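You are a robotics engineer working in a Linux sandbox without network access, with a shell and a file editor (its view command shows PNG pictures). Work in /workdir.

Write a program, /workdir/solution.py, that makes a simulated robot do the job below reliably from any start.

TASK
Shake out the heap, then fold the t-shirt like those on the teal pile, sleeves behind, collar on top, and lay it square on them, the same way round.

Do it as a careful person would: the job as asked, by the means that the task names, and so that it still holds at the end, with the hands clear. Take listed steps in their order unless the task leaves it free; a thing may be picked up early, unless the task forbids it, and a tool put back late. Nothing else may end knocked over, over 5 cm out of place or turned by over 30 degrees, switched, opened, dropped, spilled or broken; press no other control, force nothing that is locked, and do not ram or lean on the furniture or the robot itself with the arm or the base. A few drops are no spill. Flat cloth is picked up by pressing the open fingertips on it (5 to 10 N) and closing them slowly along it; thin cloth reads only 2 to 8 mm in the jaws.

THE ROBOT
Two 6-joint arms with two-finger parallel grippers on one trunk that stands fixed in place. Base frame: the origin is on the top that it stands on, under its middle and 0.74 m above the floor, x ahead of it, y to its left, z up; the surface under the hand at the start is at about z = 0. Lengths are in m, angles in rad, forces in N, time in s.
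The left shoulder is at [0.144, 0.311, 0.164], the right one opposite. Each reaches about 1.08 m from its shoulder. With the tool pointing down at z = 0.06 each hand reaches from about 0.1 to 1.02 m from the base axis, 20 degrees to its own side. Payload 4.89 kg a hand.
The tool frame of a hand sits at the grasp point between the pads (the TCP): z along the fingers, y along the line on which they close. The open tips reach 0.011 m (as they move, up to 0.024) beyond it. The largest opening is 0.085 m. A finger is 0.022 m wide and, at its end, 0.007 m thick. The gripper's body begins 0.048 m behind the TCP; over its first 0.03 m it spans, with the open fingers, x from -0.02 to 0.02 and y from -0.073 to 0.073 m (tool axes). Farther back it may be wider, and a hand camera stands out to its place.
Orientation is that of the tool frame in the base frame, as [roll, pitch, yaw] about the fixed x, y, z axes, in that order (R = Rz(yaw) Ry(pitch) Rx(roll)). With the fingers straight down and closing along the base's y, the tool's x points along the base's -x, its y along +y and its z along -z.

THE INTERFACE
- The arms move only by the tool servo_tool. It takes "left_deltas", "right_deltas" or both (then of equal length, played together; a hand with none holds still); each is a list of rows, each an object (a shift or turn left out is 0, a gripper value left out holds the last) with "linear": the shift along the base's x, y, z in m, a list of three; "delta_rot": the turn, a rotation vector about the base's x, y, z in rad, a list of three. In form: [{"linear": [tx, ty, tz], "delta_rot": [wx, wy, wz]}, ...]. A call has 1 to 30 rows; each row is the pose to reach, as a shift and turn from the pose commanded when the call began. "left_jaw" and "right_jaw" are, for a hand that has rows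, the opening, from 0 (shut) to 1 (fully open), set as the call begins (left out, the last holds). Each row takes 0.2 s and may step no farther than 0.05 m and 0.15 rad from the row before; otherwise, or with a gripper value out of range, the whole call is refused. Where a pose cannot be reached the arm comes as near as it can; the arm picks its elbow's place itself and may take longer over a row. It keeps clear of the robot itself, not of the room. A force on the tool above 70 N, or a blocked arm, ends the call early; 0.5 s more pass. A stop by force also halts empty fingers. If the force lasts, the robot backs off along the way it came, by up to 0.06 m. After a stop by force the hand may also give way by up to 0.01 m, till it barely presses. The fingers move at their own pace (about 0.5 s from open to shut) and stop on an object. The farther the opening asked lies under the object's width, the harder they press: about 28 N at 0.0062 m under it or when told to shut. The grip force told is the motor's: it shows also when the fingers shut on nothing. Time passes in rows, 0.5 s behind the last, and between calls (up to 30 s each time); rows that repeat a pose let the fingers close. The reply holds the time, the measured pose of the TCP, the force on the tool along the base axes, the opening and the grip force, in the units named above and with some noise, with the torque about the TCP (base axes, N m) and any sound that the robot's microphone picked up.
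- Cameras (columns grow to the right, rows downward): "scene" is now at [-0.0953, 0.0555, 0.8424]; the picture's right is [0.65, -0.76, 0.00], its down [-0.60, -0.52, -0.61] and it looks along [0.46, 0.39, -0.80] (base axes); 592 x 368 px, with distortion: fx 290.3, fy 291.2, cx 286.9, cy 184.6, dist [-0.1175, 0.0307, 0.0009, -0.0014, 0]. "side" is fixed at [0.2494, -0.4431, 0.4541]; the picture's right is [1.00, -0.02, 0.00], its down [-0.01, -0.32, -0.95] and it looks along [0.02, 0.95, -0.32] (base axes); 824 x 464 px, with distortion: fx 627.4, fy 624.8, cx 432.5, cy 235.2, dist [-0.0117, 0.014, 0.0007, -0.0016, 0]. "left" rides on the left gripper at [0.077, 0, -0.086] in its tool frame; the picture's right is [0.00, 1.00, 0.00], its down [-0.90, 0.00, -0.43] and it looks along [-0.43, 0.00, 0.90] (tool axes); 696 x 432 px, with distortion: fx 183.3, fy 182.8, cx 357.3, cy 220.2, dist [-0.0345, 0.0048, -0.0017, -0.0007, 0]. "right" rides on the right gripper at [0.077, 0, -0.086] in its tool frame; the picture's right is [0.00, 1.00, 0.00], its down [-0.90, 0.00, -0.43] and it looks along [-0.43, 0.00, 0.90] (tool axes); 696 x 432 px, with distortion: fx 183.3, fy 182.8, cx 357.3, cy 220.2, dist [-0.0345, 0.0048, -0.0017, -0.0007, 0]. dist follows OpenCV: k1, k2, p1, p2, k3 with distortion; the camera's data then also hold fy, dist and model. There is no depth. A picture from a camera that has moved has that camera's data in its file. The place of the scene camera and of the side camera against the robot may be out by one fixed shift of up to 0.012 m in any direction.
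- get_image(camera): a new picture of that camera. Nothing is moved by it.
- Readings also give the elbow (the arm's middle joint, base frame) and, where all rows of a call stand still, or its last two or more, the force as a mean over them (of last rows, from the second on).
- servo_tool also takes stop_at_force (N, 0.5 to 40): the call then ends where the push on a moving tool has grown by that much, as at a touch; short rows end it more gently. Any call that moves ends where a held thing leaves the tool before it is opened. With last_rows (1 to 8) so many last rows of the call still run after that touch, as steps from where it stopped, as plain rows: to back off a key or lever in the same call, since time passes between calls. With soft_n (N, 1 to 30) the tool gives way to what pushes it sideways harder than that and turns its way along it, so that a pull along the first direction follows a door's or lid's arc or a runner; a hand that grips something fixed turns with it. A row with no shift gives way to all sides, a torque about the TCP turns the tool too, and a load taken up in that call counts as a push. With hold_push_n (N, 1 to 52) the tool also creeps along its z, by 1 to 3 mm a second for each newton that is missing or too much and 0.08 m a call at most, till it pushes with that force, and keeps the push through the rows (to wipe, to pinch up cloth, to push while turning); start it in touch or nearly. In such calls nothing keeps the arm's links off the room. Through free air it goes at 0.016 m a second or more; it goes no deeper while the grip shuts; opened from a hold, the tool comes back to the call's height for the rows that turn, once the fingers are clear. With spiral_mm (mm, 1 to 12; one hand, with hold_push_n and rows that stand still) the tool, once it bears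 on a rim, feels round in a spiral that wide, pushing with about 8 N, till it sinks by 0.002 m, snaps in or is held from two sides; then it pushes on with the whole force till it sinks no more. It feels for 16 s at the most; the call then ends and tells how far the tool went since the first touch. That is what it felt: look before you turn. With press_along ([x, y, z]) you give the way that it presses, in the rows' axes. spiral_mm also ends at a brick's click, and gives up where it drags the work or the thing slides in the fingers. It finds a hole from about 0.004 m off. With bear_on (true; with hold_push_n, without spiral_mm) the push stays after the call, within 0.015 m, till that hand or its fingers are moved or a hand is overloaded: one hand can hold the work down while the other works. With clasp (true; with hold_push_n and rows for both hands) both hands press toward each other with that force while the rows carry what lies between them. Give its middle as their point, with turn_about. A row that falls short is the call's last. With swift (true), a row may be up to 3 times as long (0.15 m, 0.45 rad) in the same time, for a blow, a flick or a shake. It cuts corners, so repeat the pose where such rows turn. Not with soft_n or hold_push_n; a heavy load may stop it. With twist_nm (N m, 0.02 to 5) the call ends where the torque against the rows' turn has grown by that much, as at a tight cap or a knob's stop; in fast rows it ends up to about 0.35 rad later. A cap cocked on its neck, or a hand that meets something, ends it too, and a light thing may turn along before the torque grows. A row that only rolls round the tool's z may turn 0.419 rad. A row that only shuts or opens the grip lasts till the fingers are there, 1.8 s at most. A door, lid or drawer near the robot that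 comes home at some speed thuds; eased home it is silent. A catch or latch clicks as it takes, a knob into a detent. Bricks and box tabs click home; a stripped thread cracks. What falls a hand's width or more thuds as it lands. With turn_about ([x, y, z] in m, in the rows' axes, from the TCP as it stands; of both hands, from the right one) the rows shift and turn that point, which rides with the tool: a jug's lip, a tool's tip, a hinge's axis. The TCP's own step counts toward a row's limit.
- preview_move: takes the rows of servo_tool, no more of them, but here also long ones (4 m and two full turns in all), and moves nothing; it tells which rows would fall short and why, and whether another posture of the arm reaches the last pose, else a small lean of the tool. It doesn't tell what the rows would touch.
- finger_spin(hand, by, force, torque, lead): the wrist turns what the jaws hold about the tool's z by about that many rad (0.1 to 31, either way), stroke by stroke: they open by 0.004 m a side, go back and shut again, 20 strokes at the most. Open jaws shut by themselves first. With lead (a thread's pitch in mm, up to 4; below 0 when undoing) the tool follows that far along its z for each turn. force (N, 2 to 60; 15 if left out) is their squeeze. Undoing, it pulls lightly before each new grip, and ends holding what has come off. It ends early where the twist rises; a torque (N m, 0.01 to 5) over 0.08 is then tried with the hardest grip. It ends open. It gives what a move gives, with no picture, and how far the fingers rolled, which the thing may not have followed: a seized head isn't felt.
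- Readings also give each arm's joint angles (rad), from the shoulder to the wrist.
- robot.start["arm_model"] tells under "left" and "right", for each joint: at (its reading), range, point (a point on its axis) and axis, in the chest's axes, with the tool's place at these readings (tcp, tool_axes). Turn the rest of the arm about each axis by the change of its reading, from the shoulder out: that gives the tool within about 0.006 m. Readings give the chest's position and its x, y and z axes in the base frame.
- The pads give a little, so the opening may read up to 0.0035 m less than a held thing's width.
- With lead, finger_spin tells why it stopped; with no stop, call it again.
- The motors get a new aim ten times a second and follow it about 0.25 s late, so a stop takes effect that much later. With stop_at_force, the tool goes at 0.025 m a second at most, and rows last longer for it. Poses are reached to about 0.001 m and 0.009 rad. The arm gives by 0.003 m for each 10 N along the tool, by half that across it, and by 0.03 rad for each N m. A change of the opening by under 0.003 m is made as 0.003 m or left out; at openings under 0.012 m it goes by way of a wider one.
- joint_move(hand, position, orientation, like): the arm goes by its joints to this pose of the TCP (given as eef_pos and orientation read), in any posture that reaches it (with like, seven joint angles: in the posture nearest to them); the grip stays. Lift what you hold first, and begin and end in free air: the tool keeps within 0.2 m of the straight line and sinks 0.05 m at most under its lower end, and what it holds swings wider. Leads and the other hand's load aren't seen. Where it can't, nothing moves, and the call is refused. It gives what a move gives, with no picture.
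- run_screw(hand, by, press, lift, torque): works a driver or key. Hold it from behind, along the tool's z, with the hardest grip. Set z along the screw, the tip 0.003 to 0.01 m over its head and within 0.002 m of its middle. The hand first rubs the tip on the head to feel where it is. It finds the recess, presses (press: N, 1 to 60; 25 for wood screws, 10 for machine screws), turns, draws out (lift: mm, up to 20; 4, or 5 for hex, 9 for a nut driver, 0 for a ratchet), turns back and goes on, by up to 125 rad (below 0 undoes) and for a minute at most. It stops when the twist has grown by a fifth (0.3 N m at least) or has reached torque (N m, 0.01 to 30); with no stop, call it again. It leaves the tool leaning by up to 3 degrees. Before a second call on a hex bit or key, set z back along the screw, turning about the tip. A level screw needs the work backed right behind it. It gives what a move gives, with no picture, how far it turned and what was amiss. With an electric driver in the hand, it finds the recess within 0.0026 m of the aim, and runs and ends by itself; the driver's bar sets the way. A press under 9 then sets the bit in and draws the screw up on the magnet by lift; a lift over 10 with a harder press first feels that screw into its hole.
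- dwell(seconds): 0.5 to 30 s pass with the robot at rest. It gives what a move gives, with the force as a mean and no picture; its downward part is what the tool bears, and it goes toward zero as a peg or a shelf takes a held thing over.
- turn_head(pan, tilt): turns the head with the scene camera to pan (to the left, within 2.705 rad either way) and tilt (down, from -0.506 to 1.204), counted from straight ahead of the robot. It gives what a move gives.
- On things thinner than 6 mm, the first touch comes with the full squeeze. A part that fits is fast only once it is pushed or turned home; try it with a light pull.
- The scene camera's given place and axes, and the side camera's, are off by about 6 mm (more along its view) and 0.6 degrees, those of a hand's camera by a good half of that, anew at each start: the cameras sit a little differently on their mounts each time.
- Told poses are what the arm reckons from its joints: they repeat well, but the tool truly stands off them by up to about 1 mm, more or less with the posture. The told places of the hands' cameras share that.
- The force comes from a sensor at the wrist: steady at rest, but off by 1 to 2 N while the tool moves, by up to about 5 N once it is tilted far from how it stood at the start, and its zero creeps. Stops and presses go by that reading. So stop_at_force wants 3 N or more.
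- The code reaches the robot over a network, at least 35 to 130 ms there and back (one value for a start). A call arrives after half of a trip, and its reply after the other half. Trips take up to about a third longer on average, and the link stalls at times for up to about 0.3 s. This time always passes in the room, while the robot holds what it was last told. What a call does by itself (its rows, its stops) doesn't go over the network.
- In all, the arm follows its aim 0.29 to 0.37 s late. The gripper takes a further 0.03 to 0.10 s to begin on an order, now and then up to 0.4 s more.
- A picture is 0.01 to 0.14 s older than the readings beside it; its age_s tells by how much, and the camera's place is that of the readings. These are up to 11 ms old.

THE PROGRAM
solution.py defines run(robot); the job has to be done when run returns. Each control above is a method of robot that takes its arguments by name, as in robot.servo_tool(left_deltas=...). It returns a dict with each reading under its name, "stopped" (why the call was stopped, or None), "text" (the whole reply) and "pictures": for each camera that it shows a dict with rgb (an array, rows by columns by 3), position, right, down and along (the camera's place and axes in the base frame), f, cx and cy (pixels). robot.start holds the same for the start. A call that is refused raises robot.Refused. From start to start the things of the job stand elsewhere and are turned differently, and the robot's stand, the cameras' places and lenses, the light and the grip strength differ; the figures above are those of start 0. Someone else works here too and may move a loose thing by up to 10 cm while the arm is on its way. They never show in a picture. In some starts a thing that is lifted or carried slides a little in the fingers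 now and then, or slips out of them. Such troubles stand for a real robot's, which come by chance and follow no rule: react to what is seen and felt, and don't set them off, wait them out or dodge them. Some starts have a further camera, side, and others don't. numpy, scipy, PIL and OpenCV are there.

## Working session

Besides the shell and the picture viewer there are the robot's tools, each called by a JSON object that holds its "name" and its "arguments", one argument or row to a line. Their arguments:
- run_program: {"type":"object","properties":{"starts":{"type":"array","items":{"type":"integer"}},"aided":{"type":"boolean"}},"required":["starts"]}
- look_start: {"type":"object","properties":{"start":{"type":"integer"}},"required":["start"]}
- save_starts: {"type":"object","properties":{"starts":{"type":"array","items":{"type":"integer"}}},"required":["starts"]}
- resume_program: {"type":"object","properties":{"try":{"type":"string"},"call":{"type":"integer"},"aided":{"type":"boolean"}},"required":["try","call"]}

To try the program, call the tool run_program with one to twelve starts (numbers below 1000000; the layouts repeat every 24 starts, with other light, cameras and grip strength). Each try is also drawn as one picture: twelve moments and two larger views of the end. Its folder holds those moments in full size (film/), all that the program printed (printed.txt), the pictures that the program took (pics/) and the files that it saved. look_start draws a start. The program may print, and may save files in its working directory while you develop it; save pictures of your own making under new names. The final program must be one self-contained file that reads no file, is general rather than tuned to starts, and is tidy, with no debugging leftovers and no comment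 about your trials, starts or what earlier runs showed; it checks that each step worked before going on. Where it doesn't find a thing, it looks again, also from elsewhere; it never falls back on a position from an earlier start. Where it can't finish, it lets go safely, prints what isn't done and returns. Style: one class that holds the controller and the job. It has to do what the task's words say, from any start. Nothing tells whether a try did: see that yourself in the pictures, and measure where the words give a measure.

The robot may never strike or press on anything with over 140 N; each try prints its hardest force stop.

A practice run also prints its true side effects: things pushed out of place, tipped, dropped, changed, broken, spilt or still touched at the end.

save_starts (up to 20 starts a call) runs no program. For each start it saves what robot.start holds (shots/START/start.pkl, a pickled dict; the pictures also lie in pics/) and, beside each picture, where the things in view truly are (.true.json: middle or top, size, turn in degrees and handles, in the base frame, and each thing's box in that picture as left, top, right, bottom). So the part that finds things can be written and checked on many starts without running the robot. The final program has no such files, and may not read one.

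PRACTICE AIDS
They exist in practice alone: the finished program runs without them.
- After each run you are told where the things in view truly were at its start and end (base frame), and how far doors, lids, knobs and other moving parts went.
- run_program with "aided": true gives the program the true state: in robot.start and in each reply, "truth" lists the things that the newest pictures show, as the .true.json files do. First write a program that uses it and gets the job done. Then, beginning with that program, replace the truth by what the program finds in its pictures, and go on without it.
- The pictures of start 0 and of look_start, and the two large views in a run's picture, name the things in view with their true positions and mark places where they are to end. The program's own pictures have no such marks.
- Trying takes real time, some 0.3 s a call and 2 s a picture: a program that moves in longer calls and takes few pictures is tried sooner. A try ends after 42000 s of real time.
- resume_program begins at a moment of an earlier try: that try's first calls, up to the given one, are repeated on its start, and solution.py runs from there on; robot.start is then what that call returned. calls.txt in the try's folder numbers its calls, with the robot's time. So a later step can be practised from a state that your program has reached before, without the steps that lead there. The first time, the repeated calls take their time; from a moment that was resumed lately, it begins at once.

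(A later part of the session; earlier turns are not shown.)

```bash
cd /workdir && cat src/c_move.py src/d_plan.py
```

```text
    # ---------------------------------------------------------------- moving

    def call(self, name, **arguments):
        reply = getattr(self.robot, name)(**arguments)
        if "left_eef_pos" in reply:
            self.state = reply
        return reply

    def fill(self, paths, step, turn):
        """Rows from where the hands are through their waypoints, in step with each other."""
        paths = {hand: np.vstack([self.pose(hand), path]) for hand, path in paths.items()}
        moves = np.diff(list(paths.values()), axis=1)
        counts = np.maximum(np.linalg.norm(moves[..., :3], axis=-1) / step, np.linalg.norm(moves[..., 3:], axis=-1) / turn)
        counts = np.maximum(np.ceil(counts.max(0)), 1).astype(int)
        return {hand: np.vstack([np.linspace(a, b, n + 1)[1:] for a, b, n in zip(path, path[1:], counts)])
                for hand, path in paths.items()}

    def play(self, paths, jaws=None, step=0.046, turn=0.14, **options):
        """Moves the hands through their waypoints together and checks that they arrived."""
        rows = self.fill(paths, step, turn)
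        count = max(map(len, rows.values()))
        for part in np.array_split(np.arange(count), -(-count // 30)):
            arguments = {hand + "_jaw": jaw for hand, jaw in (jaws or {}).items()}
            for hand in rows:
                (tcp, rot), (tcps, rots) = self.frame(self.pose(hand)), self.frame(rows[hand][part])
                turns = Rotation.from_matrix(rots @ rot.T).as_rotvec()
                arguments[hand + "_deltas"] = [{"linear": shift.tolist(), "delta_rot": w.tolist()}
                                               for shift, w in zip(tcps - tcp, turns)]
            stopped = self.call("servo_tool", **arguments, **options)["stopped"]
            if stopped:
                if "outside" in stopped and self.table:
                    self.table = [(normal, offset - 0.01 * wall, wall) for normal, offset, wall in self.table]
                raise RuntimeError("a move was stopped: " + stopped)
            for hand in rows:
                error = self.pose(hand) - rows[hand][part[-1]]
                if np.linalg.norm(error[:3]) > 0.02 or np.linalg.norm(error[3:]) > 0.1:
                    raise RuntimeError(f"the {hand} hand fell short of its goal")

    @staticmethod
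    def duration(a, b):
        return np.maximum(np.linalg.norm((b - a)[..., :3], axis=-1) / 0.45, np.linalg.norm((b - a)[..., 3:], axis=-1) / 1.5)

    def way_round(self, goals, seed):
        """Waypoints that take both hands to their goals, bettered in turn at random, and the room that they lack."""
        random = np.random.default_rng(seed)
        share = np.arange(31) / 30
        spare = np.minimum(0.15 * np.minimum(share, 1 - share) - 0.008, 0.012)

        def rate(hand, vias):
            way = np.concatenate([vias[:, :1]] + [np.linspace(vias[:, k], vias[:, k + 1], 11, axis=1)[:, 1:] for k in range(3)], 1)
            slack, spheres = self.slack(hand, way)
            return slack + 0.003 - min(0, *slack[0, [0, -1]]), spheres

        def lack():
            room = self.apart(rated["left"][1], rated["right"][1]) - spare
            return -min(room.min() - min(0, *room[[0, -1]]), rated["left"][0].min(), rated["right"][0].min())

        best = {hand: np.linspace(self.pose(hand), goals[hand], 4) for hand in HANDS}
        rated = {hand: [x[0] for x in rate(hand, best[hand][None])] for hand in HANDS}
        for attempt, hand in enumerate(HANDS * 12):
            if lack() <= 0:
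                break
            vias = best[hand] + np.zeros((120, 1, 1))
            vias[1::3, 1:3] = best[hand][np.sort(random.integers(0, 4, (40, 2)))]
            vias[2::6, 1:3, 0] = HOME[hand][0] - 0.1
            spread = np.linspace(0, 1.4 - 0.04 * attempt, 120)[:, None, None] * [0.1, 0.15, 0.1, 0.2, 0.25, 0.25]
            vias[:, 1:3] += spread * (0.7 * random.normal(size=(120, 1, 6)) + 0.6 * random.normal(size=(120, 2, 6)))
            vias[1:, 1:3, 2] = np.maximum(vias[1:, 1:3, 2], 0.135)
            slack, spheres = rate(hand, vias)
            cost = (self.strain(slack) + self.strain(self.apart(spheres, rated[OTHER[hand]][1]) - spare)).sum(1)
            k = (cost + 3 * self.duration(vias[:, :-1], vias[:, 1:]).sum(1)).argmin()
            best[hand], rated[hand] = vias[k], (slack[k], spheres[k])
        return {hand: via[1:] for hand, via in best.items()}, lack()

    def travel(self, goals, jaws=None):
        """Takes the empty hands to their goals; if no way is clear or they are held up, by way of their home poses."""
        for attempt, aim in enumerate((goals, goals, HOME, goals, HOME, goals)):
            way, lack = self.way_round(aim, attempt)
            if lack < 0.012 + 0.002 * attempt:
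                with suppress(RuntimeError):
                    self.play(way, jaws, step=0.09, turn=0.28, swift=True)
                    if aim is goals:
                        return
        raise RuntimeError("the hands found no way to their goals")

    def tool_at(self, hand, joints):
        """The TCP's position and orientation at joint angles."""
        model = self.robot.start["arm_model"][hand]
        tcp, rot = np.array(model["tcp"]), Rotation.from_matrix(np.transpose(model["tool_axes"]))
        for k in reversed(range(len(joints))):
            turn = Rotation.from_rotvec((joints[k] - model["at"][k]) * np.array(model["axis"][k]))
            tcp, rot = model["point"][k] + turn.apply(tcp - model["point"][k]), turn * rot
        return {"position": (tcp + self.state["chest position"]).tolist(), "orientation": rot.as_euler("xyz").tolist()}

    def face_forward(self, hand):
        """Turns an arm round, standing upright, if it reaches backward over its shoulder."""
        now = self.state[hand + "_joint angles"][0]
        if abs(self.wrap(now - self.arm(hand, self.pose(hand))[0]["q1"])) > 0.5:
            for base, shoulder, elbow in [(share * now, -0.2, 0.45) for share in (1, 0.5, 0)] + [(0, -0.3, 1.5)]:
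                joints = [base, shoulder, 0.0, elbow, shoulder + elbow, np.pi / 2, 0.0]
                if self.call("joint_move", hand=hand, like=joints, **self.tool_at(hand, joints))["stopped"]:
                    raise RuntimeError(f"the {hand} arm could not be turned round")

    def ring(self, radii, count):
        """The origin and points on circles round it."""
        return np.vstack([[0, 0]] + [r * self.unit(np.arange(count) * 2 * np.pi / count) for r in radii])

    def lens(self, hand):
        """A hand's camera in the axes of its tool."""
        picture, start = self.robot.start["pictures"][hand], self.robot.start
        rot = Rotation.from_euler("xyz", start[hand + "_orientation"]).as_matrix()
        axes = {key: np.asarray(picture[key]) @ rot for key in ("right", "down", "along")}
        return dict(picture, position=(np.asarray(picture["position"]) - start[hand + "_eef_pos"]) @ rot, **axes)

    def look(self, centre, points, height, central=0.3, hands=HANDS, shun=()):
        """Brings a hand camera over a place, with the points in plain sight and its yaw far from those to shun; gives the hand."""
        points = np.c_[points, np.zeros(len(points))]
        best = (np.inf, None, None)
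        for hand in hands:
            lens, other = self.lens(hand), OTHER[hand]
            views = np.array([[*(centre + shift), z, yaw, *lean] for shift in self.ring((0.06, 0.13), 6)
                              for z in (height, height + 0.08) for yaw in np.arange(-4, 4.1, 0.5)
                              for lean in self.ring((0.35,), 6)])
            eyes = views[:, :3].copy()
            rots = self.frame(views)[1]
            views[:, :3] += rots @ ([0, 0, TIP] - lens["position"])
            slack, spheres = self.slack(hand, views)
            inside = self.project(lens, (points - self.frame(views)[0][:, None]) @ rots)[2]
            cost = (self.strain(slack) + 30 * (~inside).mean(1) + 0.25 * self.duration(self.pose(hand), views)
                    + central * (((eyes[:, :2] - centre) / 0.06) ** 2).sum(1) + 3 * (eyes[:, 2] - height)
                    + sum(1.5 * np.cos(views[:, 3] - yaw) for yaw in shun))
            keep = np.argsort(cost)[:700]
            cost[keep] += 30 * self.hidden(eyes[keep], points, *self.screens(hand, views[keep], True)).mean(1)
            keep = keep[np.argsort(cost[keep])[:15]]
            now = self.pose(other)
            rests = np.array([now] + [[x, SIDE[other] * y, z, yaw, 0, 0] for x in (0.2, 0.35, 0.5)
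                                      for y in (0.0, 0.2, 0.35, 0.5, 0.65, 0.8) for z in (0.17, 0.4)
                                      for yaw in (now[3], np.clip(now[3], -1.5, 1.5))])
            rest_slack, rest_spheres = self.slack(other, rests)
            screens, radii = self.screens(other, rests, False)
            total = (cost[keep, None] + self.strain(rest_slack) + 0.25 * self.duration(now, rests)
                     + self.strain(self.apart(spheres[keep, None], rest_spheres[None]) - 0.02)
                     + 30 * self.hidden(eyes[keep, None], points, screens[None], radii).mean(-1))
            i, j = np.unravel_index(total.argmin(), total.shape)
            if total[i, j] < best[0]:
                best = (total[i, j], hand, {hand: views[keep[i]], other: rests[j]})
        self.travel(best[2], {best[1]: 1.0})
        return best[1]

    def holding(self, hand):
        return 0.001 < self.state[hand + "_grip_width"] < 0.025

    def pinch(self, poses, inward):
        """Presses the open fingertips on the cloth and shuts them by steps; a miss is tried farther in."""
        for _ in range(3):
            down = {hand: [pose + [0, 0, 0.02, 0, 0, 0], pose] for hand, pose in poses.items()}
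            self.play(self.ease(down) if len(down) == 2 else down)
            for jaw in (0.5, 0.33, 0.17):
                self.call("servo_tool", hold_push_n=7.0, press_along=[0, 0, -1],
                          **{hand + "_deltas": [{}] for hand in poses}, **{hand + "_jaw": jaw for hand in poses})
            self.call("servo_tool", **{hand + "_deltas": [{}] for hand in poses}, **{hand + "_jaw": 0.0 for hand in poses})
            poses = {hand: pose + np.r_[0.006 * inward[hand], 0, 0, 0, 0]
                     for hand, pose in poses.items() if not self.holding(hand)}
            if not poses:
                return
            self.play({hand: [pose + [0, 0, 0.04, 0, 0, 0]] * 3 for hand, pose in poses.items()}, dict.fromkeys(poses, 0.7))
        raise RuntimeError("the fingers did not catch the cloth")

    def carry(self, first, last):
        """Plays a stretch of the planned paths with cloth in the hands."""
        self.play(self.ease({hand: path[first:last] for hand, path in self.paths.items()}))
        if not all(map(self.holding, HANDS)):
            raise RuntimeError("the cloth slipped out of the fingers")

    def draw_taut(self, slack):
        """Moves the hands apart by steps, from that waypoint toward the next, until the cloth pulls."""
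        left, right = self.paths["left"], self.paths["right"]
        line, span = self.unit(self.angle(left[slack] - right[slack])), np.linalg.norm((left - right)[slack:slack + 2, :2], axis=1)

        def tension():
            return np.subtract(self.state["right_ft_force"], self.state["left_ft_force"])[:2] @ line / 2
        zero = tension()
        for share in np.arange(0.02, span[1] + 0.045 - span[0], 0.02) / (span[1] - span[0]):
            shares = np.r_[share, share, [min(share, 1)] * 4]
            poses = {hand: path[slack] + shares * (path[slack + 1] - path[slack]) for hand, path in self.paths.items()}
            self.play({hand: [pose] for hand, pose in poses.items()})
            if tension() - zero > 1.5:
                break
        for hand, path in self.paths.items():
            path[slack + 1:, :2] += poses[hand][:2] - path[slack + 1, :2]

    def release(self, jaw=0.3):
        """Opens the fingers and leaves by the last two waypoints."""
        paths, self.paths, self.held = self.paths, None, [self.pose(hand)[:2] for hand in HANDS]
        rest = {hand: paths[hand][[-3, -3, -2, -1]] + self.pose(hand) - paths[hand][-3] for hand in HANDS}
        self.play(self.ease(rest), dict.fromkeys(HANDS, jaw))

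    def brush(self, spot, shift):
        """Rests open fingertips lightly on a spot of the pile, if a hand reaches it, and draws them along; in the pile's axes."""
        axes = self.axes(self.pile["heading"])
        poses = np.array([[*(self.pile["centre"] + spot @ axes), self.pile["top"] + 0.02, yaw, *(pitch * axes[0])]
                          for yaw in self.pile["heading"] + np.pi * np.arange(-2, 3) for pitch in np.linspace(-0.45, 0.45, 7)])
        shift, options = np.r_[shift @ axes, 0, 0, 0, 0], []
        for hand in HANDS:
            slack, spheres = self.slack(hand, np.linspace(poses + 1.5 * HOVER, poses + shift - HOVER / 4, 4))
            slack = np.minimum(slack, self.apart(spheres, self.arm(OTHER[hand], HOME[OTHER[hand]])[1])).min(0)
            cost = 2 * self.strain(slack - 0.005) + np.linalg.norm(poses[:, 4:], axis=1) + 0.1 * self.duration(self.pose(hand), poses)
            options.append((cost.min(), hand, cost.argmin()))
        cost, hand, k = min(options)
        if cost < 3:
            self.travel({hand: poses[k] + 1.5 * HOVER, OTHER[hand]: HOME[OTHER[hand]]}, {hand: 1.0})
            with suppress(RuntimeError):
                self.play({hand: [poses[k]]})
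                self.call("servo_tool", stop_at_force=3.0, **{hand + "_deltas": [{"linear": [0, 0, -0.004 * n]} for n in range(1, 8)]})
                self.play({hand: self.pose(hand) + [0, 0, 0.002, 0, 0, 0] + np.outer((0, 0.5, 1), shift)})
            self.play({hand: [self.pose(hand) + HOVER]})

    def let_go(self):
        """Takes what the hands still hold to the nearer end of their paths, opens them and lifts them."""
        paths, self.paths = self.paths, None
        with suppress(RuntimeError, self.robot.Refused):
            if paths and any(self.holding(hand) for hand in HANDS):
                here = sum(np.linalg.norm((path - self.pose(hand))[1:-2, :3], axis=1) for hand, path in paths.items()).argmin() + 1
                rest = np.s_[here:0:-1] if 2 * here < len(paths["left"]) - 1 else np.s_[here:-2]
                self.play(self.ease({hand: path[rest] + [0, 0, 0.015, 0, 0, 0] for hand, path in paths.items()}))
        with suppress(RuntimeError, self.robot.Refused):
            self.play({hand: [self.pose(hand)] * 3 + [self.pose(hand) + HOVER] for hand in HANDS}, dict.fromkeys(HANDS, 0.5))

    # ---------------------------------------------------------------- planning two-handed strokes

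    def stroke(self, hand, tips, grips, turn=0.0, toward=0.0, tilt=0.0, roll=0.06, slide=None):
        """The ways in which a hand can pinch at the first of the tips and let go at the last.

        A grip is (heading from the pinch to the cloth's edge, cost): the fingers close along it, the
        outer one lower by roll. On the way the hand turns by turn, and should lean by tilt toward
< truncated lines 237-274 >
...re that keeps them clear."""
        strokes = {}
        for hand, rows in self.fill(paths, 0.045, 0.1).items():
            leans = self.ring((0.05, 0.11, 0.19, 0.3), 8)
            offsets = np.zeros((1, len(rows), 1, 1)) + leans
            cost = np.r_[100, [2] * (len(rows) - 2), 100][:, None] * (offsets ** 2).sum(-1)
            strokes[hand] = self.choices(hand, rows[:, None] + np.pad(offsets, [(0, 0)] * 3 + [(4, 0)]), offsets, cost, 60)
        return self.solve(strokes)[1]

    @staticmethod
    def cheapest(stroke):
        """What each way of a stroke costs at least, leaving the other arm out of account."""
        total = stroke["cost"][:, 0]
        for k in range(1, stroke["cost"].shape[1]):
            total = (total[:, None] + stroke["change"][:, k - 1]).min(-1) + stroke["cost"][:, k]
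        return total.min(-1)

    def solve(self, strokes):
        """The best pair of paths for the strokes of both hands, and its cost."""
        left, right = strokes["left"], strokes["right"]
        bounds, best = self.cheapest(left)[:, None] + self.cheapest(right), (np.inf, None)
        for i, j in zip(*np.unravel_index(np.argsort(bounds, None)[:5], bounds.shape)):
            if bounds[i, j] > best[0] - 0.2 or (best[1] and bounds[i, j] > 40):
                break
            cost = (left["cost"][i, :, :, None] + right["cost"][j, :, None]
                    + self.strain(self.apart(left["spheres"][i, :, :, None], right["spheres"][j, :, None])))
            for k in range(1, len(cost)):
                moved = (cost[k - 1] + left["change"][i, k - 1, :, :, None]).min(1)
                cost[k] += (moved[:, None] + right["change"][j, k - 1]).min(2)
            if cost[-1].min() < best[0]:
                run = [np.unravel_index(cost[-1].argmin(), cost[-1].shape)]
                for k in range(len(cost) - 2, -1, -1):
                    total = cost[k] + left["change"][i, k, run[0][0], :, None] + right["change"][j, k, run[0][1]]
                    run.insert(0, np.unravel_index(total.argmin(), total.shape))
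                points, run = np.arange(len(cost)), np.array(run)
                best = (cost[-1].min(), {"left": left["poses"][i, points, run[:, 0]], "right": right["poses"][j, points, run[:, 1]]})
        return best

    def either_way(self, points, plan):
        """The better plan of the two ways in which the hands can share two points."""
        line = (points[0] - points[1]) / np.linalg.norm(points[0] - points[1])
        shares = [share for share, sign in (((0, 1), 1), ((1, 0), -1)) if sign * line[1] > -0.82]
        return min((plan(dict(zip(HANDS, share))) for share in shares), key=lambda found: found[0])

    def route(self, points, body, lift, end, heading, half, lay):
        """Lifts two points toward the body of the cloth, carries them and lays them at an end.

        Gives for each point its tips and its side of the heading, and the turn, and the cost
        of the hanging cloth coming near the robot."""
        line = points[0] - points[1]
        side = np.sign(line @ self.unit(heading[0] + np.pi / 2))
        turn = self.wrap(heading[1] - self.angle(side * line) + np.pi / 2)
        up = np.array([[*(points.mean(0) + s * body), z, 0, np.linalg.norm(line) / 2] for s, z in lift])
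        down = np.array([[*(end + s * self.unit(heading[1])), z, turn, 0] for s, z in lay])
        down[:, 4] = half
        count = int(np.ceil(np.linalg.norm((down[0] - up[-1]) / [0.14, 0.14, 0.14, 0.5, 0.1])))
        way = np.vstack([up, np.linspace(up[-1], down[0], max(count, 2) + 1)[1:-1], down])
        across = way[:, 4:] * self.unit(self.angle(line) + way[:, 3])
        tips = [np.c_[way[:, :2] + sign * across, way[:, 2]] for sign in (1, -1)]
        curtain = way[None, :, :2] + np.linspace(-1.2, 1.2, 7)[:, None, None] * across
        near = np.min([np.linalg.norm(curtain - at, axis=-1) - r for at, r in FOOTINGS], (0, 1))
        return tips, way[:, 3], 20 * np.maximum(0.03 - near, 0).sum()

    def plan_shake(self, corners, level, hang, place):
        """Takes two corners, spreads them and lays the shirt at a place (middle, heading of its free end).

        The first corner comes to lie on the right of that heading."""
        points, (span, drop), heading = np.array([point for point, _ in corners]), hang, place[1] + np.pi
        spans = np.repeat([min(np.linalg.norm(points[0] - points[1]), span - 0.01, 0.31), span], (1, 5))
        lift = np.c_[[0, 0, 0], level + np.array([0.002, 0.15, drop - 0.04])]
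        lay = [(-drop, drop + 0.06)] * 2 + [(-drop, drop - 0.05), (-0.22, 0.17), (-0.11, 0.105), (0, 0.04)]
        tips, turn, cost = self.route(points, np.zeros(2), lift, place[0] + 0.44 * drop * self.unit(heading),
                                      (self.angle(points[0] - points[1]) - np.pi / 2, heading), spans / 2, lay)
        total, paths = self.either_way(points, lambda share: self.solve({
            hand: self.stroke(hand, tips[k], [(corners[k][1] + a, 0.15 * abs(a)) for a in (-0.8, 0, 0.8, 1.57)], turn)
            for hand, k in share.items()}))
        return total + cost + 0.5 * turn[-1] ** 2, paths

    def plan_hem(self, points, outward, place):
        """Takes the hem's corners and lays the shirt on its other face at a place (middle, heading of its hem)."""
        centre, heading = place
        tips, turn, cost = self.route(points, -self.unit(outward), LIFT_BY_HEM, centre + 0.16 * self.unit(heading),
                                      (outward + np.pi, heading), np.linalg.norm(points[0] - points[1]) / 2 + 0.002, LAY_BY_HEM)
        grips, slide = [(outward + a, 6 * abs(a)) for a in (-0.7, 0, 0.7)], np.r_[0.07 * self.unit(heading), -0.008]
        total, paths = self.either_way(points, lambda share: self.solve({
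            hand: self.stroke(hand, tips[k], grips, turn, slide=slide) for hand, k in share.items()}))
        return total + cost + 0.5 * turn[-1] ** 2, paths

    def plan_side(self, points, middle, heading, sign, line):
        """Folds a side over the back by its sleeve and its hem, along a line that far from the middle at each."""
        normal = heading + sign * np.pi / 2
        out = self.unit(normal)
        beyond = np.maximum((points - middle) @ out - line, 0.01)
        sweep = np.linspace(0, np.pi, 9)
        grips = [[(normal + a, 1.2 * abs(a)) for a in (-0.6, 0, 0.6)], [(normal, 0), (normal - sign * 0.6, 1.2), (normal + sign * 0.5, 3)]]

        def plan(share):
            strokes = {}
            for hand, k in share.items():
                inward = beyond[k] - (beyond[k] - BEND[k] * sweep / np.pi) * np.cos(sweep)
                tips = np.c_[points[k] - inward[:, None] * out, 0.003 + 0.75 * beyond[k] * np.sin(sweep) + 0.012 * sweep / np.pi]
                tips[0, 2] = TOUCH
                strokes[hand] = self.stroke(hand, tips, grips[k], 0.0, normal, -0.6 * sweep / np.pi)
            return self.solve(strokes)
        return self.either_way(points, plan)

    def plan_halve(self, points, heading, travel):
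        """Takes the strip by its hem and turns that over, toward a heading, onto the shoulders."""
        sweep = np.linspace(0, np.pi, 9)
        way = np.c_[travel / 2 * (1 - np.cos(sweep))[:, None] * self.unit(heading),
                    TOUCH + 0.38 * travel * np.sin(sweep) + 0.032 * sweep / np.pi]
        grips = [(heading + np.pi + a, 6 * abs(a)) for a in (-0.5, 0, 0.5)]
        return self.either_way(points, lambda share: self.solve({
            hand: self.stroke(hand, np.r_[points[k], 0] + way, grips, 0.0, heading, 0.5 * sweep / np.pi) for hand, k in share.items()}))

    def plan_stack(self, points, heading, swerves=(0,)):
        """Takes the packet at two points of its fold and lays it on the pile the other way up, its collar landing first.

        The packet swerves toward the hand that leans more toward the collar; the lay is turned against that."""
        pile, plans = self.pile, []
        ahead, left = self.axes(pile["heading"])
        end = pile["centre"] - (pile["size"][0] / 2 - 0.051) * ahead
        for swerve in swerves:
            tips, turn, cost = self.route(points, self.unit(heading), LIFT_BY_FOLD, end, (heading, pile["heading"] + np.pi - swerve),
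                                          np.linalg.norm(points[0] - points[1]) / 2, np.add(LAY_BY_FOLD, [0, pile["top"]]))
            total, paths = self.either_way(points, lambda share: self.solve({
                hand: self.stroke(hand, tips[k], [(heading + np.pi, 0)], turn, roll=0.15) for hand, k in share.items()}))
            across = paths["left"][-3] - paths["right"][-3]
            remaining = SWERVE * np.sign(across[:2] @ left) * across[4:] @ ahead + SKEW - swerve
            plans.append((total + cost + 0.1 * turn[-1] ** 2 + 3000 * remaining ** 2 * (len(swerves) > 1), paths))
        return min(plans, key=lambda plan: plan[0])

    # ---------------------------------------------------------------- choosing places on the table

    @staticmethod
    def rim(corners):
        """Points along a line through corners and along its mirror image."""
        half = np.linspace(corners[:-1], corners[1:], 3, endpoint=False).reshape(-1, 2)
        return np.vstack([half, corners[-1:], half * [1, -1], np.multiply(corners[-1:], [1, -1])])

    def crowding(self, points, margin):
        """How far points (..., n, 2) are from having a free margin of table round them."""
        free = np.min([np.linalg.norm(points - at, axis=-1) - r for at, r in FOOTINGS]
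                      + [self.to_box(points, self.pile), self.on_table(points)], 0)
        return np.maximum(margin - free, 0)

    def awkward(self, pairs):
        """A rough cost for the two hands to be at pairs of points (..., n, 2, 2)."""
        reach = np.linalg.norm(pairs[..., None, :] - SHOULDER[:2] * PAIR, axis=-1)
        cost = (np.maximum(0.33 - reach, 0) / 0.1) ** 2 + (np.maximum(reach - 0.8, 0) / 0.12) ** 2
        line = pairs[..., 0, :] - pairs[..., 1, :]
        slant = line[..., 1] / np.linalg.norm(line, axis=-1)
        straight = cost[..., 0, 0] + cost[..., 1, 1] + 6 * np.maximum(-slant, 0)
        return np.minimum(straight, cost[..., 0, 1] + cost[..., 1, 0] + 6 * np.maximum(slant, 0)).sum(-1)

    def best_place(self, rough, exact, good):
        """The best of all places (x, y, heading): sifted by a rough cost, decided by the exact one.

        The search goes on while a place with a good exact cost could still win; a poor winner is nudged about."""
        places = np.stack(np.meshgrid(np.arange(0.1, 0.8, 0.02), np.arange(-0.7, 0.7, 0.02),
                                      np.arange(-np.pi, np.pi, np.pi / 24)), -1).reshape(-1, 3)
        places = places[self.crowding(places[:, :2], 0.1) == 0]
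        costs = np.concatenate([rough(part[:, None, :2], part[:, 2]) for part in np.array_split(places, 20)])

        def rate(place):
            cost = exact(place[:2], place[2])
            return cost + rough(place[None, None, :2], place[2:])[0], cost, tuple(place)
        found = []
        while len(found) < 6 or (len(found) < 24 and costs.min() + good < min(found)[0]):
            place = places[costs.argmin()]
            found.append(rate(place))
            offset = np.c_[places[:, :2] - place[:2], 0.2 * self.wrap(places[:, 2] - place[2])]
            costs[np.linalg.norm(offset, axis=1) < (0.055 if found[-1][1] < 2.5 * good else 0.08)] += 100
        for best in sorted(found)[:2]:
            for nudge in np.vstack([k * np.diag([0.02, 0.02, 0.09]) for k in (1, -1, 0.5, -0.5)]):
                while min(found)[1] > 1.5 * good and (trial := rate(best[2] + nudge)) < best:
                    found.append(best := trial)
        *centre, heading = min(found)[2]
        return np.array(centre), heading

    def folding_cost(self, centre, heading):
        """What it costs to fold and stack a shirt that lies flat at a place."""
        hems, cuffs, ends, folds = (centre + PAIR * point @ self.axes(heading)
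                                    for point in ((0.2, 0.138), (-0.105, 0.245), (0.212, 0.058), (0.01, 0.06)))
        plans = [*(self.plan_side(np.array([cuffs[k], hems[k]]), centre, heading, 1 - 2 * k, 0.1) for k in (0, 1)),
                 self.plan_halve(ends, heading + np.pi, 0.34), self.plan_stack(folds, heading + np.pi)]
        return sum(cost for cost, _ in plans)

    def folding_place(self):
        """Where to lay the shirt out so that it lies clear and every fold is within reach."""
        body = self.rim([(0.235, 0), (0.235, 0.08), (0.21, 0.16), (0.03, 0.16), (-0.16, 0.16), (-0.22, 0.05), (-0.22, 0)])
        sleeves = self.rim([(-0.04, 0.22), (-0.11, 0.26), (-0.16, 0.16)])
        hem, cuff, shoulder = (PAIR * point for point in ((0.205, 0.155), (-0.11, 0.255), (-0.185, 0.055)))
        pairs = np.array([hem, hem * [-1.4, 1], [cuff[0], hem[0]], [cuff[1], hem[1]], shoulder, shoulder * [-1.25, 1]])

        def rough(centres, headings):
            axes = self.axes(headings)
            return (200 * self.crowding(centres + body @ axes, 0.035).max(-1) + 100 * self.crowding(centres + sleeves @ axes, 0.035).max(-1)
                    + 0.5 * self.awkward(centres[:, None] + pairs @ axes[:, None]) + 0.3 * self.wrap(headings - self.pile["heading"]) ** 2)

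        def exact(centre, heading):
            axes = self.axes(heading)
            return (self.plan_hem(centre + (hem - [0.33, 0]) @ axes, heading + np.pi, (centre, heading))[0]
                    + np.mean([self.folding_cost(centre + shift @ axes, heading + turn) for *shift, turn in SCATTER]))
        return self.best_place(rough, exact, 7)

    def staging_place(self, plan, near, far, natural, then):
        """Where a plan should lay the shirt for its hem to be taken next and turned over to the heading then.

        The hem and the other end lie near and far from the middle; the natural heading needs no turn."""
        body = self.rim([(near, 0), (near, 0.16), (0, 0.16), (-0.06, 0)])
        top = self.rim([(0.08 - far, 0.2), (-far, 0.22), (-far, 0)])
        pairs = np.array([(near - 0.03, 0.14), (-far - 0.01, 0.21), (near + 0.02, 0.21)])[:, None] * PAIR

        def rough(centres, headings):
            axes = self.axes(headings)
            return (300 * self.crowding(centres + body @ axes, 0.04).max(-1) + 40 * self.crowding(centres + top @ axes, 0.02).max(-1)
                    + 200 * np.maximum(0.01 - self.on_table(centres + top @ axes), 0).max(-1)
                    + 0.5 * self.awkward(centres[:, None] + pairs @ axes[:, None]) + 8 * ((centres[:, 0] - self.place[0]) ** 2).sum(-1)
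                    + 1.5 * self.wrap(headings + np.pi - then) ** 2 + 4 * np.maximum(abs(self.wrap(headings - natural)) - 1.3, 0) ** 2)

        def exact(centre, heading):
            return plan((centre, heading))[0] + self.plan_hem(centre + pairs[0] @ self.axes(heading), heading, (self.place[0], then))[0]
        return self.best_place(rough, exact, 4)
```

```bash
cd /workdir && cat src/e_job.py src/z_dev.py src/zz_var.py
```

```text
    # ---------------------------------------------------------------- the job

    def look_round(self):
        """Pictures of the whole table from the head, with the arms out of the way."""
        self.travel(HOME)
        pictures = []
        for pan in np.array([0.9, 0, -0.9]) * np.copysign(1, self.state["head pan, tilt"][0]):
            self.call("turn_head", pan=float(pan), tilt=1.1)
            pictures.append(self.picture("scene"))
        self.call("turn_head", pan=0.0, tilt=1.05)
        return pictures

    def survey(self):
        """Finds the table, the pile and the heap, and chooses where to fold."""
        for hand in HANDS:
            self.face_forward(hand)
        pictures = self.look_round()
        self.table = self.find_table(pictures)
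        things = self.find_things(pictures + [self.picture(hand) for hand in HANDS])
        if len(things) < 2:
            raise RuntimeError("the heap and the pile were not both found")
        self.calibrate(things[0])
        self.shirt, self.place = (things[1], self.pile["heading"] + np.pi), self.folding_place()

    def find_pile(self, centre):
        """Measures the pile from above, unless its print shows that it has not moved; gives the hand that saw it."""
        for height in (0.36, 0.46, 0.54):
            hand = self.look(centre, centre + self.ring((0.08, 0.42 * height), 16), height)
            picture, top = self.picture(hand), self.pile["top"] if self.pile else 0.04
            pile = self.pile if self.pile and self.shows_print(picture, top, 0.005) else self.measure_pile(picture, centre, top)
            if pile:
                self.pile = pile
                return hand
        raise RuntimeError("the pile could not be made out")

    def calibrate(self, centre):
        """Looks at the pile from several sides with both hands, to learn its height and how the cameras sit."""
        for _ in range(2):
            first = self.find_pile(centre)
            centre, views = self.pile["centre"], [(first, self.pile["picture"])]
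            for hand, count in ((first, 2), (OTHER[first], 3)):
                yaws = [self.pose(hand)[3]] if hand == first else []
                for shift in self.ring((0.1,), count)[1:]:
                    self.look(centre + shift, centre + self.ring((0.06, 0.12), 8), 0.36, 0.15, [hand], yaws)
                    yaws.append(self.pose(hand)[3])
                    views.append((hand, self.picture(hand)))
            fit = self.fit_mounts(views)
            if fit:
                self.mounts, top = fit
                self.pile = self.measure_pile(self.remount(views[0][1], self.mounts[first]), centre, top) or self.pile
                return

    def see_shirt(self, size, height, z=0.004):
        """Looks down on the shirt, expected within a box of that size; again where a part is out of sight."""
        spots = np.array([(a, b) for a in np.linspace(-0.5, 0.5, 5) for b in np.linspace(-0.5, 0.5, 5) if abs(a * b) < 0.2])
        centre, pictures = self.shirt[0], []
        spots = spots * size @ self.axes(self.shirt[1])
        for attempt in range(3):
            pictures.append(self.picture(self.look(centre, centre + spots, height + 0.03 * attempt, 0.15)))
            shape = self.outline(pictures, centre, z)
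            if not shape:
                things = [thing for thing in self.find_things(self.look_round()) if self.to_box(thing, self.pile) > 0]
                centre = things[0] if things else self.pile["centre"]
            elif len(shape["cut"]) > 20 and attempt < 2:
                centre = shape["points"].mean(0)
                spots = (shape["cut"][::len(shape["cut"]) // 6, None] + self.ring((0.035,), 4)).reshape(-1, 2) - centre
            else:
                return shape
        raise RuntimeError("the shirt was not found")

    def take(self, plan, shape):
        """Pinches the cloth as a plan begins; gives the head's picture from just before."""
        cost, paths = plan
        if cost > 80:
            raise RuntimeError("the cloth lies out of the hands' reach")
        middle = shape["points"].mean(0)
        self.travel({hand: path[0] for hand, path in paths.items()}, dict.fromkeys(HANDS, 0.7))
        self.paths, before = paths, self.picture("scene")
        self.pinch({hand: path[1] for hand, path in paths.items()},
                   {hand: self.unit(self.angle(middle - path[1, :2])) for hand, path in paths.items()})
        return before

    def shake_out(self, shape, corners, hang, level=0.0):
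        """Takes the shirt by two corners, shakes it open and lays it down with its free end trailing."""
        corners = sorted(corners, key=lambda corner: corner[0] @ self.unit(self.shirt[1] + np.pi / 2))
        plan = partial(self.plan_shake, corners, level, hang)
        place = self.staging_place(plan, hang[1] / 2, hang[1] / 2 - 0.03, self.angle(corners[0][0] - corners[1][0]) + np.pi / 2, self.place[1])
        self.take(plan(place), shape)
        self.carry(2, -7)
        self.shirt = place
        self.draw_taut(-8)
        jerk = np.r_[-0.04 * self.unit(place[1]), -0.06, 0, 0, 0]
        self.play({hand: [path[-7] + k * jerk for k in (1, 1, 0, 0) * 3 + (0, 0)] for hand, path in self.paths.items()},
                  step=0.1, swift=True)
        self.carry(-6, -2)
        self.release()

    def turn_over(self, shape, outward):
        """Takes the shirt by its hem and lays it flat on its other face: at the folding place, if that is its front.

        While the shoulders are doubled over they may hide the print."""
        for _ in range(2):
            points = np.array([self.outermost(shape, outward + sign * np.pi / 4) for sign in (1, -1)])
            outward = self.angle(points[0] - points[1]) - np.pi / 2
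        plan, place = partial(self.plan_hem, points, outward), self.place
        front = shape["print"] > PRINTED or shape["area"] < 0.11
        if not front or plan(place)[0] > 20:
            place = self.staging_place(plan, 0.21, 0.24, outward + np.pi, self.place[1] + np.pi * front)
        self.take(plan(place), shape)
        self.carry(2, -2)
        self.shirt = place
        self.release()

    def lies_ready(self, shape, heading, reach):
        """Whether the shirt lies on its front at the folding place, its trunk flat, both sleeves reaching out that far
        and every fold within the hands' reach."""
        astray = np.linalg.norm(shape["points"].mean(0) - self.place[0]) + 0.3 * abs(self.wrap(heading - self.place[1]))
        if astray > 0.2 or shape["print"] > PRINTED or shape["area"] < 0.11:
            return False
        middle, heading, length = self.centre_line(shape, heading)
        amiss, sleeve = self.flatness(shape, middle - length / 2 * self.unit(heading), heading)
        return (length > 0.412 and amiss < 0.003 and sleeve > reach
                and self.folding_cost(middle, heading) < self.folding_cost(*self.place) + 14)

    def spread_out(self):
        """Shakes and turns the shirt until it lies ready to be folded; gives its outline."""
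        turns = 0
        while self.state["t"] < PATIENCE:
            shape = self.see_shirt(*(((0.5, 0.54), 0.49) if self.held else ((0.32, 0.32), 0.42)))
            heading, likeness = self.find_hem(shape, self.shirt[1])
            hem = likeness > (0.905 if shape["area"] > 0.105 else 0.945)
            if hem and self.lies_ready(shape, heading, 0.205 - 0.005 * turns):
                self.shirt = self.centre_line(shape, heading)[:2]
                return shape
            turns = turns + 1 if hem and turns < 6 else 0
            if turns:
                self.turn_over(shape, heading)
            else:
                self.shake_out(shape, *self.find_grips(shape))
        raise RuntimeError("the shirt could not be laid flat")

    def fold_side(self, sign):
        """Folds a side with its sleeve over the back: the first from the spread shirt, the second in line with the first."""
        shape = self.spread_out() if sign > 0 else self.see_shirt((0.48, 0.5), 0.47)
        (middle, heading), widths = self.shirt, self.pile["size"][1] - NARROWER
        points = np.array([self.outermost(shape, heading + sign * (np.pi / 2 + 0.25), 0.017),
                           self.outermost(shape, heading + sign * np.pi / 4)])
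        edge = widths / 2
        if sign < 0:
            self.expect(shape, heading, (0.39, 0.225), (0.47, 0.385), "the first side is not folded in")
            edge = self.fold_edge(shape, middle, heading, (points - middle) @ self.unit(heading))
        before = self.take(self.plan_side(points, middle, heading, sign, DRAG + widths - edge), shape)
        drift, out = self.drift(before, self.picture("scene"), sign), self.unit(heading + sign * np.pi / 2)
        for path in self.paths.values():
            inward = (path[1, :2] - path[:, :2]) @ out
            more = np.clip(np.polyval(drift, (path[1, :2] - middle) @ self.unit(heading)), -DRAG, DRAG)
            path[:, :2] += np.outer(2 * more * np.minimum(inward / inward[-3], 1), out)
        self.carry(2, -2)
        self.release()

    def expect(self, shape, heading, least, most, trouble):
        """Makes sure that an outline measures as it should along a heading and across it."""
        size = np.ptp(shape["points"] @ self.axes(heading).T, axis=0)
        if (size < least).any() or (size > most).any():
            raise RuntimeError(trouble)

    def halve(self):
        """Folds the hem over onto the shoulders."""
        shape = self.see_shirt((0.5, 0.26), 0.44, 0.008)
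        strip, (length, width) = self.fit_box(shape["points"], self.shirt[1], (0.15, 0.9)), self.pile["size"]
        self.expect(shape, strip["heading"], (0.39, width - 0.035), (0.47, width + 0.035), "the sides are not folded in")
        points, ahead = self.find_end(shape, strip), self.unit(strip["heading"])
        fold = strip["centre"] + (length + 0.031 - strip["size"][0] / 2) * ahead
        self.take(self.plan_halve(points, strip["heading"] + np.pi, 2 * (points[0] - fold) @ ahead), shape)
        self.carry(2, -2)
        self.release()
        self.shirt = fold - length / 2 * ahead, strip["heading"]

    def stack(self):
        """Lays the packet on the pile, collar over collar."""
        self.find_pile(self.pile["centre"])
        shape = self.see_shirt((0.3, 0.26), 0.38, 0.012)
        packet = self.fit_box(shape["points"], self.shirt[1], (0.25, 0.88))
        self.expect(shape, packet["heading"], self.pile["size"] - 0.04, self.pile["size"] + 0.04, "the shirt is not folded to size")
        self.take(self.plan_stack(self.find_end(shape, packet), packet["heading"] + np.pi, np.linspace(-0.05, 0.125, 8)), shape)
        hang = -1 - len(LAY_BY_FOLD)
        self.carry(2, hang)
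        self.call("dwell", seconds=0.5)
        self.shirt = self.pile["centre"], self.pile["heading"] + np.pi
        self.carry(hang, -2)
        self.release(0.35)

    def see_top(self):
        """Looks down on the pile with the shirt on it; gives the picture and their outline."""
        centre = self.pile["centre"]
        picture = self.picture(self.look(centre, centre + self.ring((0.07, 0.13, 0.17), 12), 0.38))
        grid, colours, seen = self.plan_view(picture, centre, 0.3, self.pile["top"] + PACKET / 2)
        blobs = self.blobs(grid, ndimage.binary_opening(self.teal(colours, seen)), 0.02)
        if not blobs:
            raise RuntimeError("the pile could not be made out")
        return picture, self.shape(grid, ndimage.binary_fill_holes(blobs[0]))

    def square_up(self):
        """Smooths the fold down and brushes the collar sideways until it lies over the pile's."""
        self.brush((-0.07, 0), (-0.008, 0))
        for _ in range(3):
            aside = self.aside(*self.see_top())
            if abs(aside) < 0.008:
                return
            self.brush((0.055, aside / 2), (0, -np.copysign(min(abs(aside) + 0.005, 0.024), aside)))

    def check(self):
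        """Makes sure that the shirt keeps to the pile's edges and shows its print where the pile did."""
        picture, shape = self.see_top()
        if self.to_box(shape["points"], self.pile).max() > 0.022:
            raise RuntimeError("the shirt sticks out over the pile")
        if not self.shows_print(picture, self.pile["top"] + PACKET, 0.035):
            raise RuntimeError("the shirt does not lie smooth and square on the pile")

    def take_off(self):
        """Takes the shirt off the pile by its shoulders, if it lies there, and shakes it out."""
        if self.to_box(self.shirt[0], self.pile) < 0:
            picture, shape = self.see_top()
            if not self.outline([picture], self.pile["centre"], 0.004):
                corners = [(point, self.pile["heading"]) for point in self.find_end(shape, self.pile)]
                self.shake_out(shape, corners, BY_SHOULDERS, self.pile["top"] + 0.008)

    def attempt(self, *steps):
        """Takes steps in turn, each a second time if it fails; gives the trouble that remains, if any."""
        for step in steps:
            for last in (False, True):
                try:
                    step()
                    break
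                except (RuntimeError, ValueError, IndexError, self.robot.Refused) as trouble:
                    self.let_go()
                    if last:
                        return trouble
        return None

    def do_job(self):
        trouble = self.attempt(self.survey)
        if not trouble:
            for _ in range(4):
                trouble = self.attempt(self.take_off, partial(self.fold_side, 1), partial(self.fold_side, -1),
                                       self.halve, self.stack, self.square_up, self.check)
                if not trouble or self.state["t"] > 0.7 * PATIENCE:
                    break
        if trouble:
            print("The shirt is not neatly folded on the pile:", trouble)


def run(robot):
    ShirtFolder(robot).do_job()


import os, pickle, time, traceback, builtins, copy
np.set_printoptions(precision=3, suppress=True, linewidth=200)
_log = None
def log(*a):
    global _log
    _log = _log or open('log.txt', 'a')
    builtins.print(*a, file=_log, flush=True)
class Enough(Exception): pass
class Spy:
    def __init__(s, r): s.r = r
    def __getattr__(s, k): return getattr(s.r, k)
    def get_image(s, **k):
        r = s.r.get_image(**k)
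        if r.get('truth') and k['camera'] in HANDS: log('TRUTH', r['truth'])
        return r
class Dev(ShirtFolder):
    step = 'start'; count = 0; extra = True; last = None
    def call(self, name, **k):
        t = time.time(); r = super().call(name, **k); L = self.state
        n = max([len(v) for kk, v in k.items() if kk.endswith('deltas')] + [0])
        log('   ', name, n, 't', L['t'], 'real %.0f' % (time.time() - t), *[x for h in HANDS for x in (h[0].upper(), self.pose(h), L[h + '_ft_force'], L[h + '_grip_width'])], r.get('stopped') or '')
        return r
    def save(self, p, name):
        f = '%02d_%s_%s.pkl' % (self.count, self.step, name); p['pile'] = self.pile and {k: v for k, v in self.pile.items() if k != 'picture'}; pickle.dump((p, None), open(f, 'wb')); self.count += 1; return f
    def picture(self, cam):
        p = super().picture(cam); self.last = (p, self.save(p, 'look' if cam != 'scene' else 'scene')); return p
    def snap(self, name, cams):
        for cam in cams:
            if self.extra and cam in self.robot.start['pictures']: self.save(ShirtFolder.picture(self, cam), name + cam[:2])
    def take(self, plan, shape):
        cost, paths = plan
        p, f = self.last; p['marks'] = [(k, path[i, :2]) for path in paths.values() for k, i in ((0, 1), (1, -3))]; pickle.dump((p, None), open(f, 'wb'))
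        log('PLAN', self.step, 'cost %.1f' % cost, 'apart %.3f' % self.apart(*[self.arm(h, paths[h])[1] for h in HANDS]).min() if len(paths) == 2 else '')
        for h, p in paths.items(): log('PLAN  ', h, 'slack %.3f' % self.slack(h, p)[0].min(), p[1], p[-3], 'spin %.0f leans %.2f %.2f' % (np.degrees(p[-3, 3] - p[1, 3]), np.linalg.norm(p[1, 4:]), np.linalg.norm(p[-3, 4:])))
        r = super().take(plan, shape); log('PINCH', self.step, [self.state[h + '_grip_width'] for h in HANDS]); return r
    def drift(self, *a):
        r = super().drift(*a); log('DRIFT', a[2], DRAG + np.polyval(r, [-0.1, 0.2]), self.shirt); return r
    def check(self):
        if FAULT.get('check'): FAULT['check'] -= 1; log('FAIL injected'); raise RuntimeError('injected')
        log('STEP check', self.state['t']); super().check(); log('DONE check')
    def carry(self, first, last):
        f = FAULT.get(self.step)
        if f:
            f[0] -= 1
            if f[0] == 0:
                log('INJECT', f); super().carry(first, f[1])
                self.play({h: [self.pose(h)] * 4 for h in f[2]}, dict.fromkeys(f[2], 0.35)); raise RuntimeError('injected')
        if self.step == 'stack' and last == -2:
            self.snap('hang', ('side', 'scene'))
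        super().carry(first, last)
    def release(self, *a):
        if self.step == 'stack': self.snap('down', ('side', 'scene', 'left', 'right'))
        super().release(*a)
    def fit_mounts(self, views):
        r = super().fit_mounts(views); log('MOUNTS', r and ({k: 1000 * v for k, v in r[0].items()}, r[1]), [self.find_print(p, self.pile['top'])[2] for _, p in views]); return r
    def see_top(self):
        old, self.step = self.step, 'check'; picture, shape = r = super().see_top(); spots, found, scores = self.find_print(picture, self.pile['top'] + PACKET); d = (found - spots) @ self.axes(self.pile['heading']).T
        log('CHECK', self.state['t'], 'over %.3f' % self.to_box(shape['points'], self.pile).max(), 'along', d[:, 0], 'left', d[:, 1], 'scores', scores, 'aside %.3f' % self.aside(picture, shape)); self.snap('end', ('side', 'scene')); self.step = old; return r
    def brush(self, spot, shift):
        old = self.step
        if spot[0] < 0: self.see_top()
        log('BRUSH', spot, shift); self.step = 'brush'; super().brush(spot, shift); self.step = old
    def best_place(self, *a):
        t = time.time(); r = super().best_place(*a); log('PLACE' if self.step == 'survey' else 'STAGE', r[0], '%.2f' % r[1], 'cpu %.0f' % (time.time() - t)); return r
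    def expect(self, shape, heading, *a):
        log('SIZE', self.step, np.ptp(shape['points'] @ self.axes(heading).T, axis=0)); super().expect(shape, heading, *a)
    def centre_line(self, *a):
        r = super().centre_line(*a); log('FLAT', r); return r
    def flatness(self, *a):
        r = super().flatness(*a); log('AMISS', r); return r
    def find_hem(self, shape, *a):
        r = super().find_hem(shape, *a); log('HEM', np.array(r), 'print %.4f cut %.2f area %.3f length %.3f' % (shape['print'], len(shape['cut']) * CELL, len(shape['points']) * CELL ** 2, np.ptp(shape['points'] @ self.unit(r[0])))); return r
    def find_grips(self, shape):
        c, hang = super().find_grips(shape); f = FAULT.pop('grips', None); a = self.angle(c[0][0] - c[1][0])
        if f == 'blunt': c = [(self.outermost(shape, a + k), a + k) for k in (1.57, -1.57)]
        if f == 'half': c = [c[0], (self.outermost(shape, a + 2.0), a + 2.0)]
        if f == 'in': c = [c[0], (c[1][0] + 0.04 * self.unit(a), c[1][1])]
        if f == 'swap': self.shirt = self.shirt[0], self.shirt[1] + np.pi
        log('GRIPS', f, hang); return c, hang
    def turn_over(self, shape, outward):
        if FAULT.pop('blind', None): shape = dict(shape, print=0)
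        return ShirtFolder.turn_over(self, shape, outward)
    def fit_box(self, *a):
        r = super().fit_box(*a); log('BOX', self.step, r['centre'], '%.3f' % r['heading'], r['size']); return r
def _stage(name):
    f = getattr(Dev, name)
    def g(self, *a, **k):
        if self.state['t'] > LIMIT.get(name, 1e9): raise Enough(name)
        pickle.dump({k: getattr(self, k) for k in ('table', 'pile', 'mounts', 'place', 'shirt')}, open('state_%03d.st' % self.state['t'], 'wb'))
        old = self.step; self.step = name; log('STEP', name, self.state['t'], a if len(str(a)) < 300 else '')
        try: r = f(self, *a, **k)
        except RuntimeError as e: log('FAIL', name, self.state['t'], e); raise
        except (ValueError, IndexError, self.robot.Refused) as e: log('FAIL', name, self.state['t'], traceback.format_exc()); raise
        finally: self.step = old
        if name == 'spread_out' and FAULT.get('stop') and not FAULT.get('check'): raise Enough('spread')
        log('DONE', name, self.state['t'], [self.pile[k] for k in ('centre', 'heading', 'size', 'top')] if name in ('survey', 'stack') else ''); return r
    setattr(Dev, name, g)
for _n in ('survey', 'spread_out', 'shake_out', 'turn_over', 'fold_side', 'halve', 'stack', 'square_up', 'take_off', 'let_go'): _stage(_n)
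def run(robot):
    try: variant(int(os.getcwd().split('start')[-1]))
    except ValueError: LIMIT.clear()
    try: Dev(Spy(robot)).do_job()
    except Enough as e: log('ENOUGH', e); print('practice limit at', e)
    except Exception: log(traceback.format_exc()); print(traceback.format_exc())
LIMIT = {'shake_out': 800, 'turn_over': 900}
FAULT = {}
def variant(n):
    pass
```

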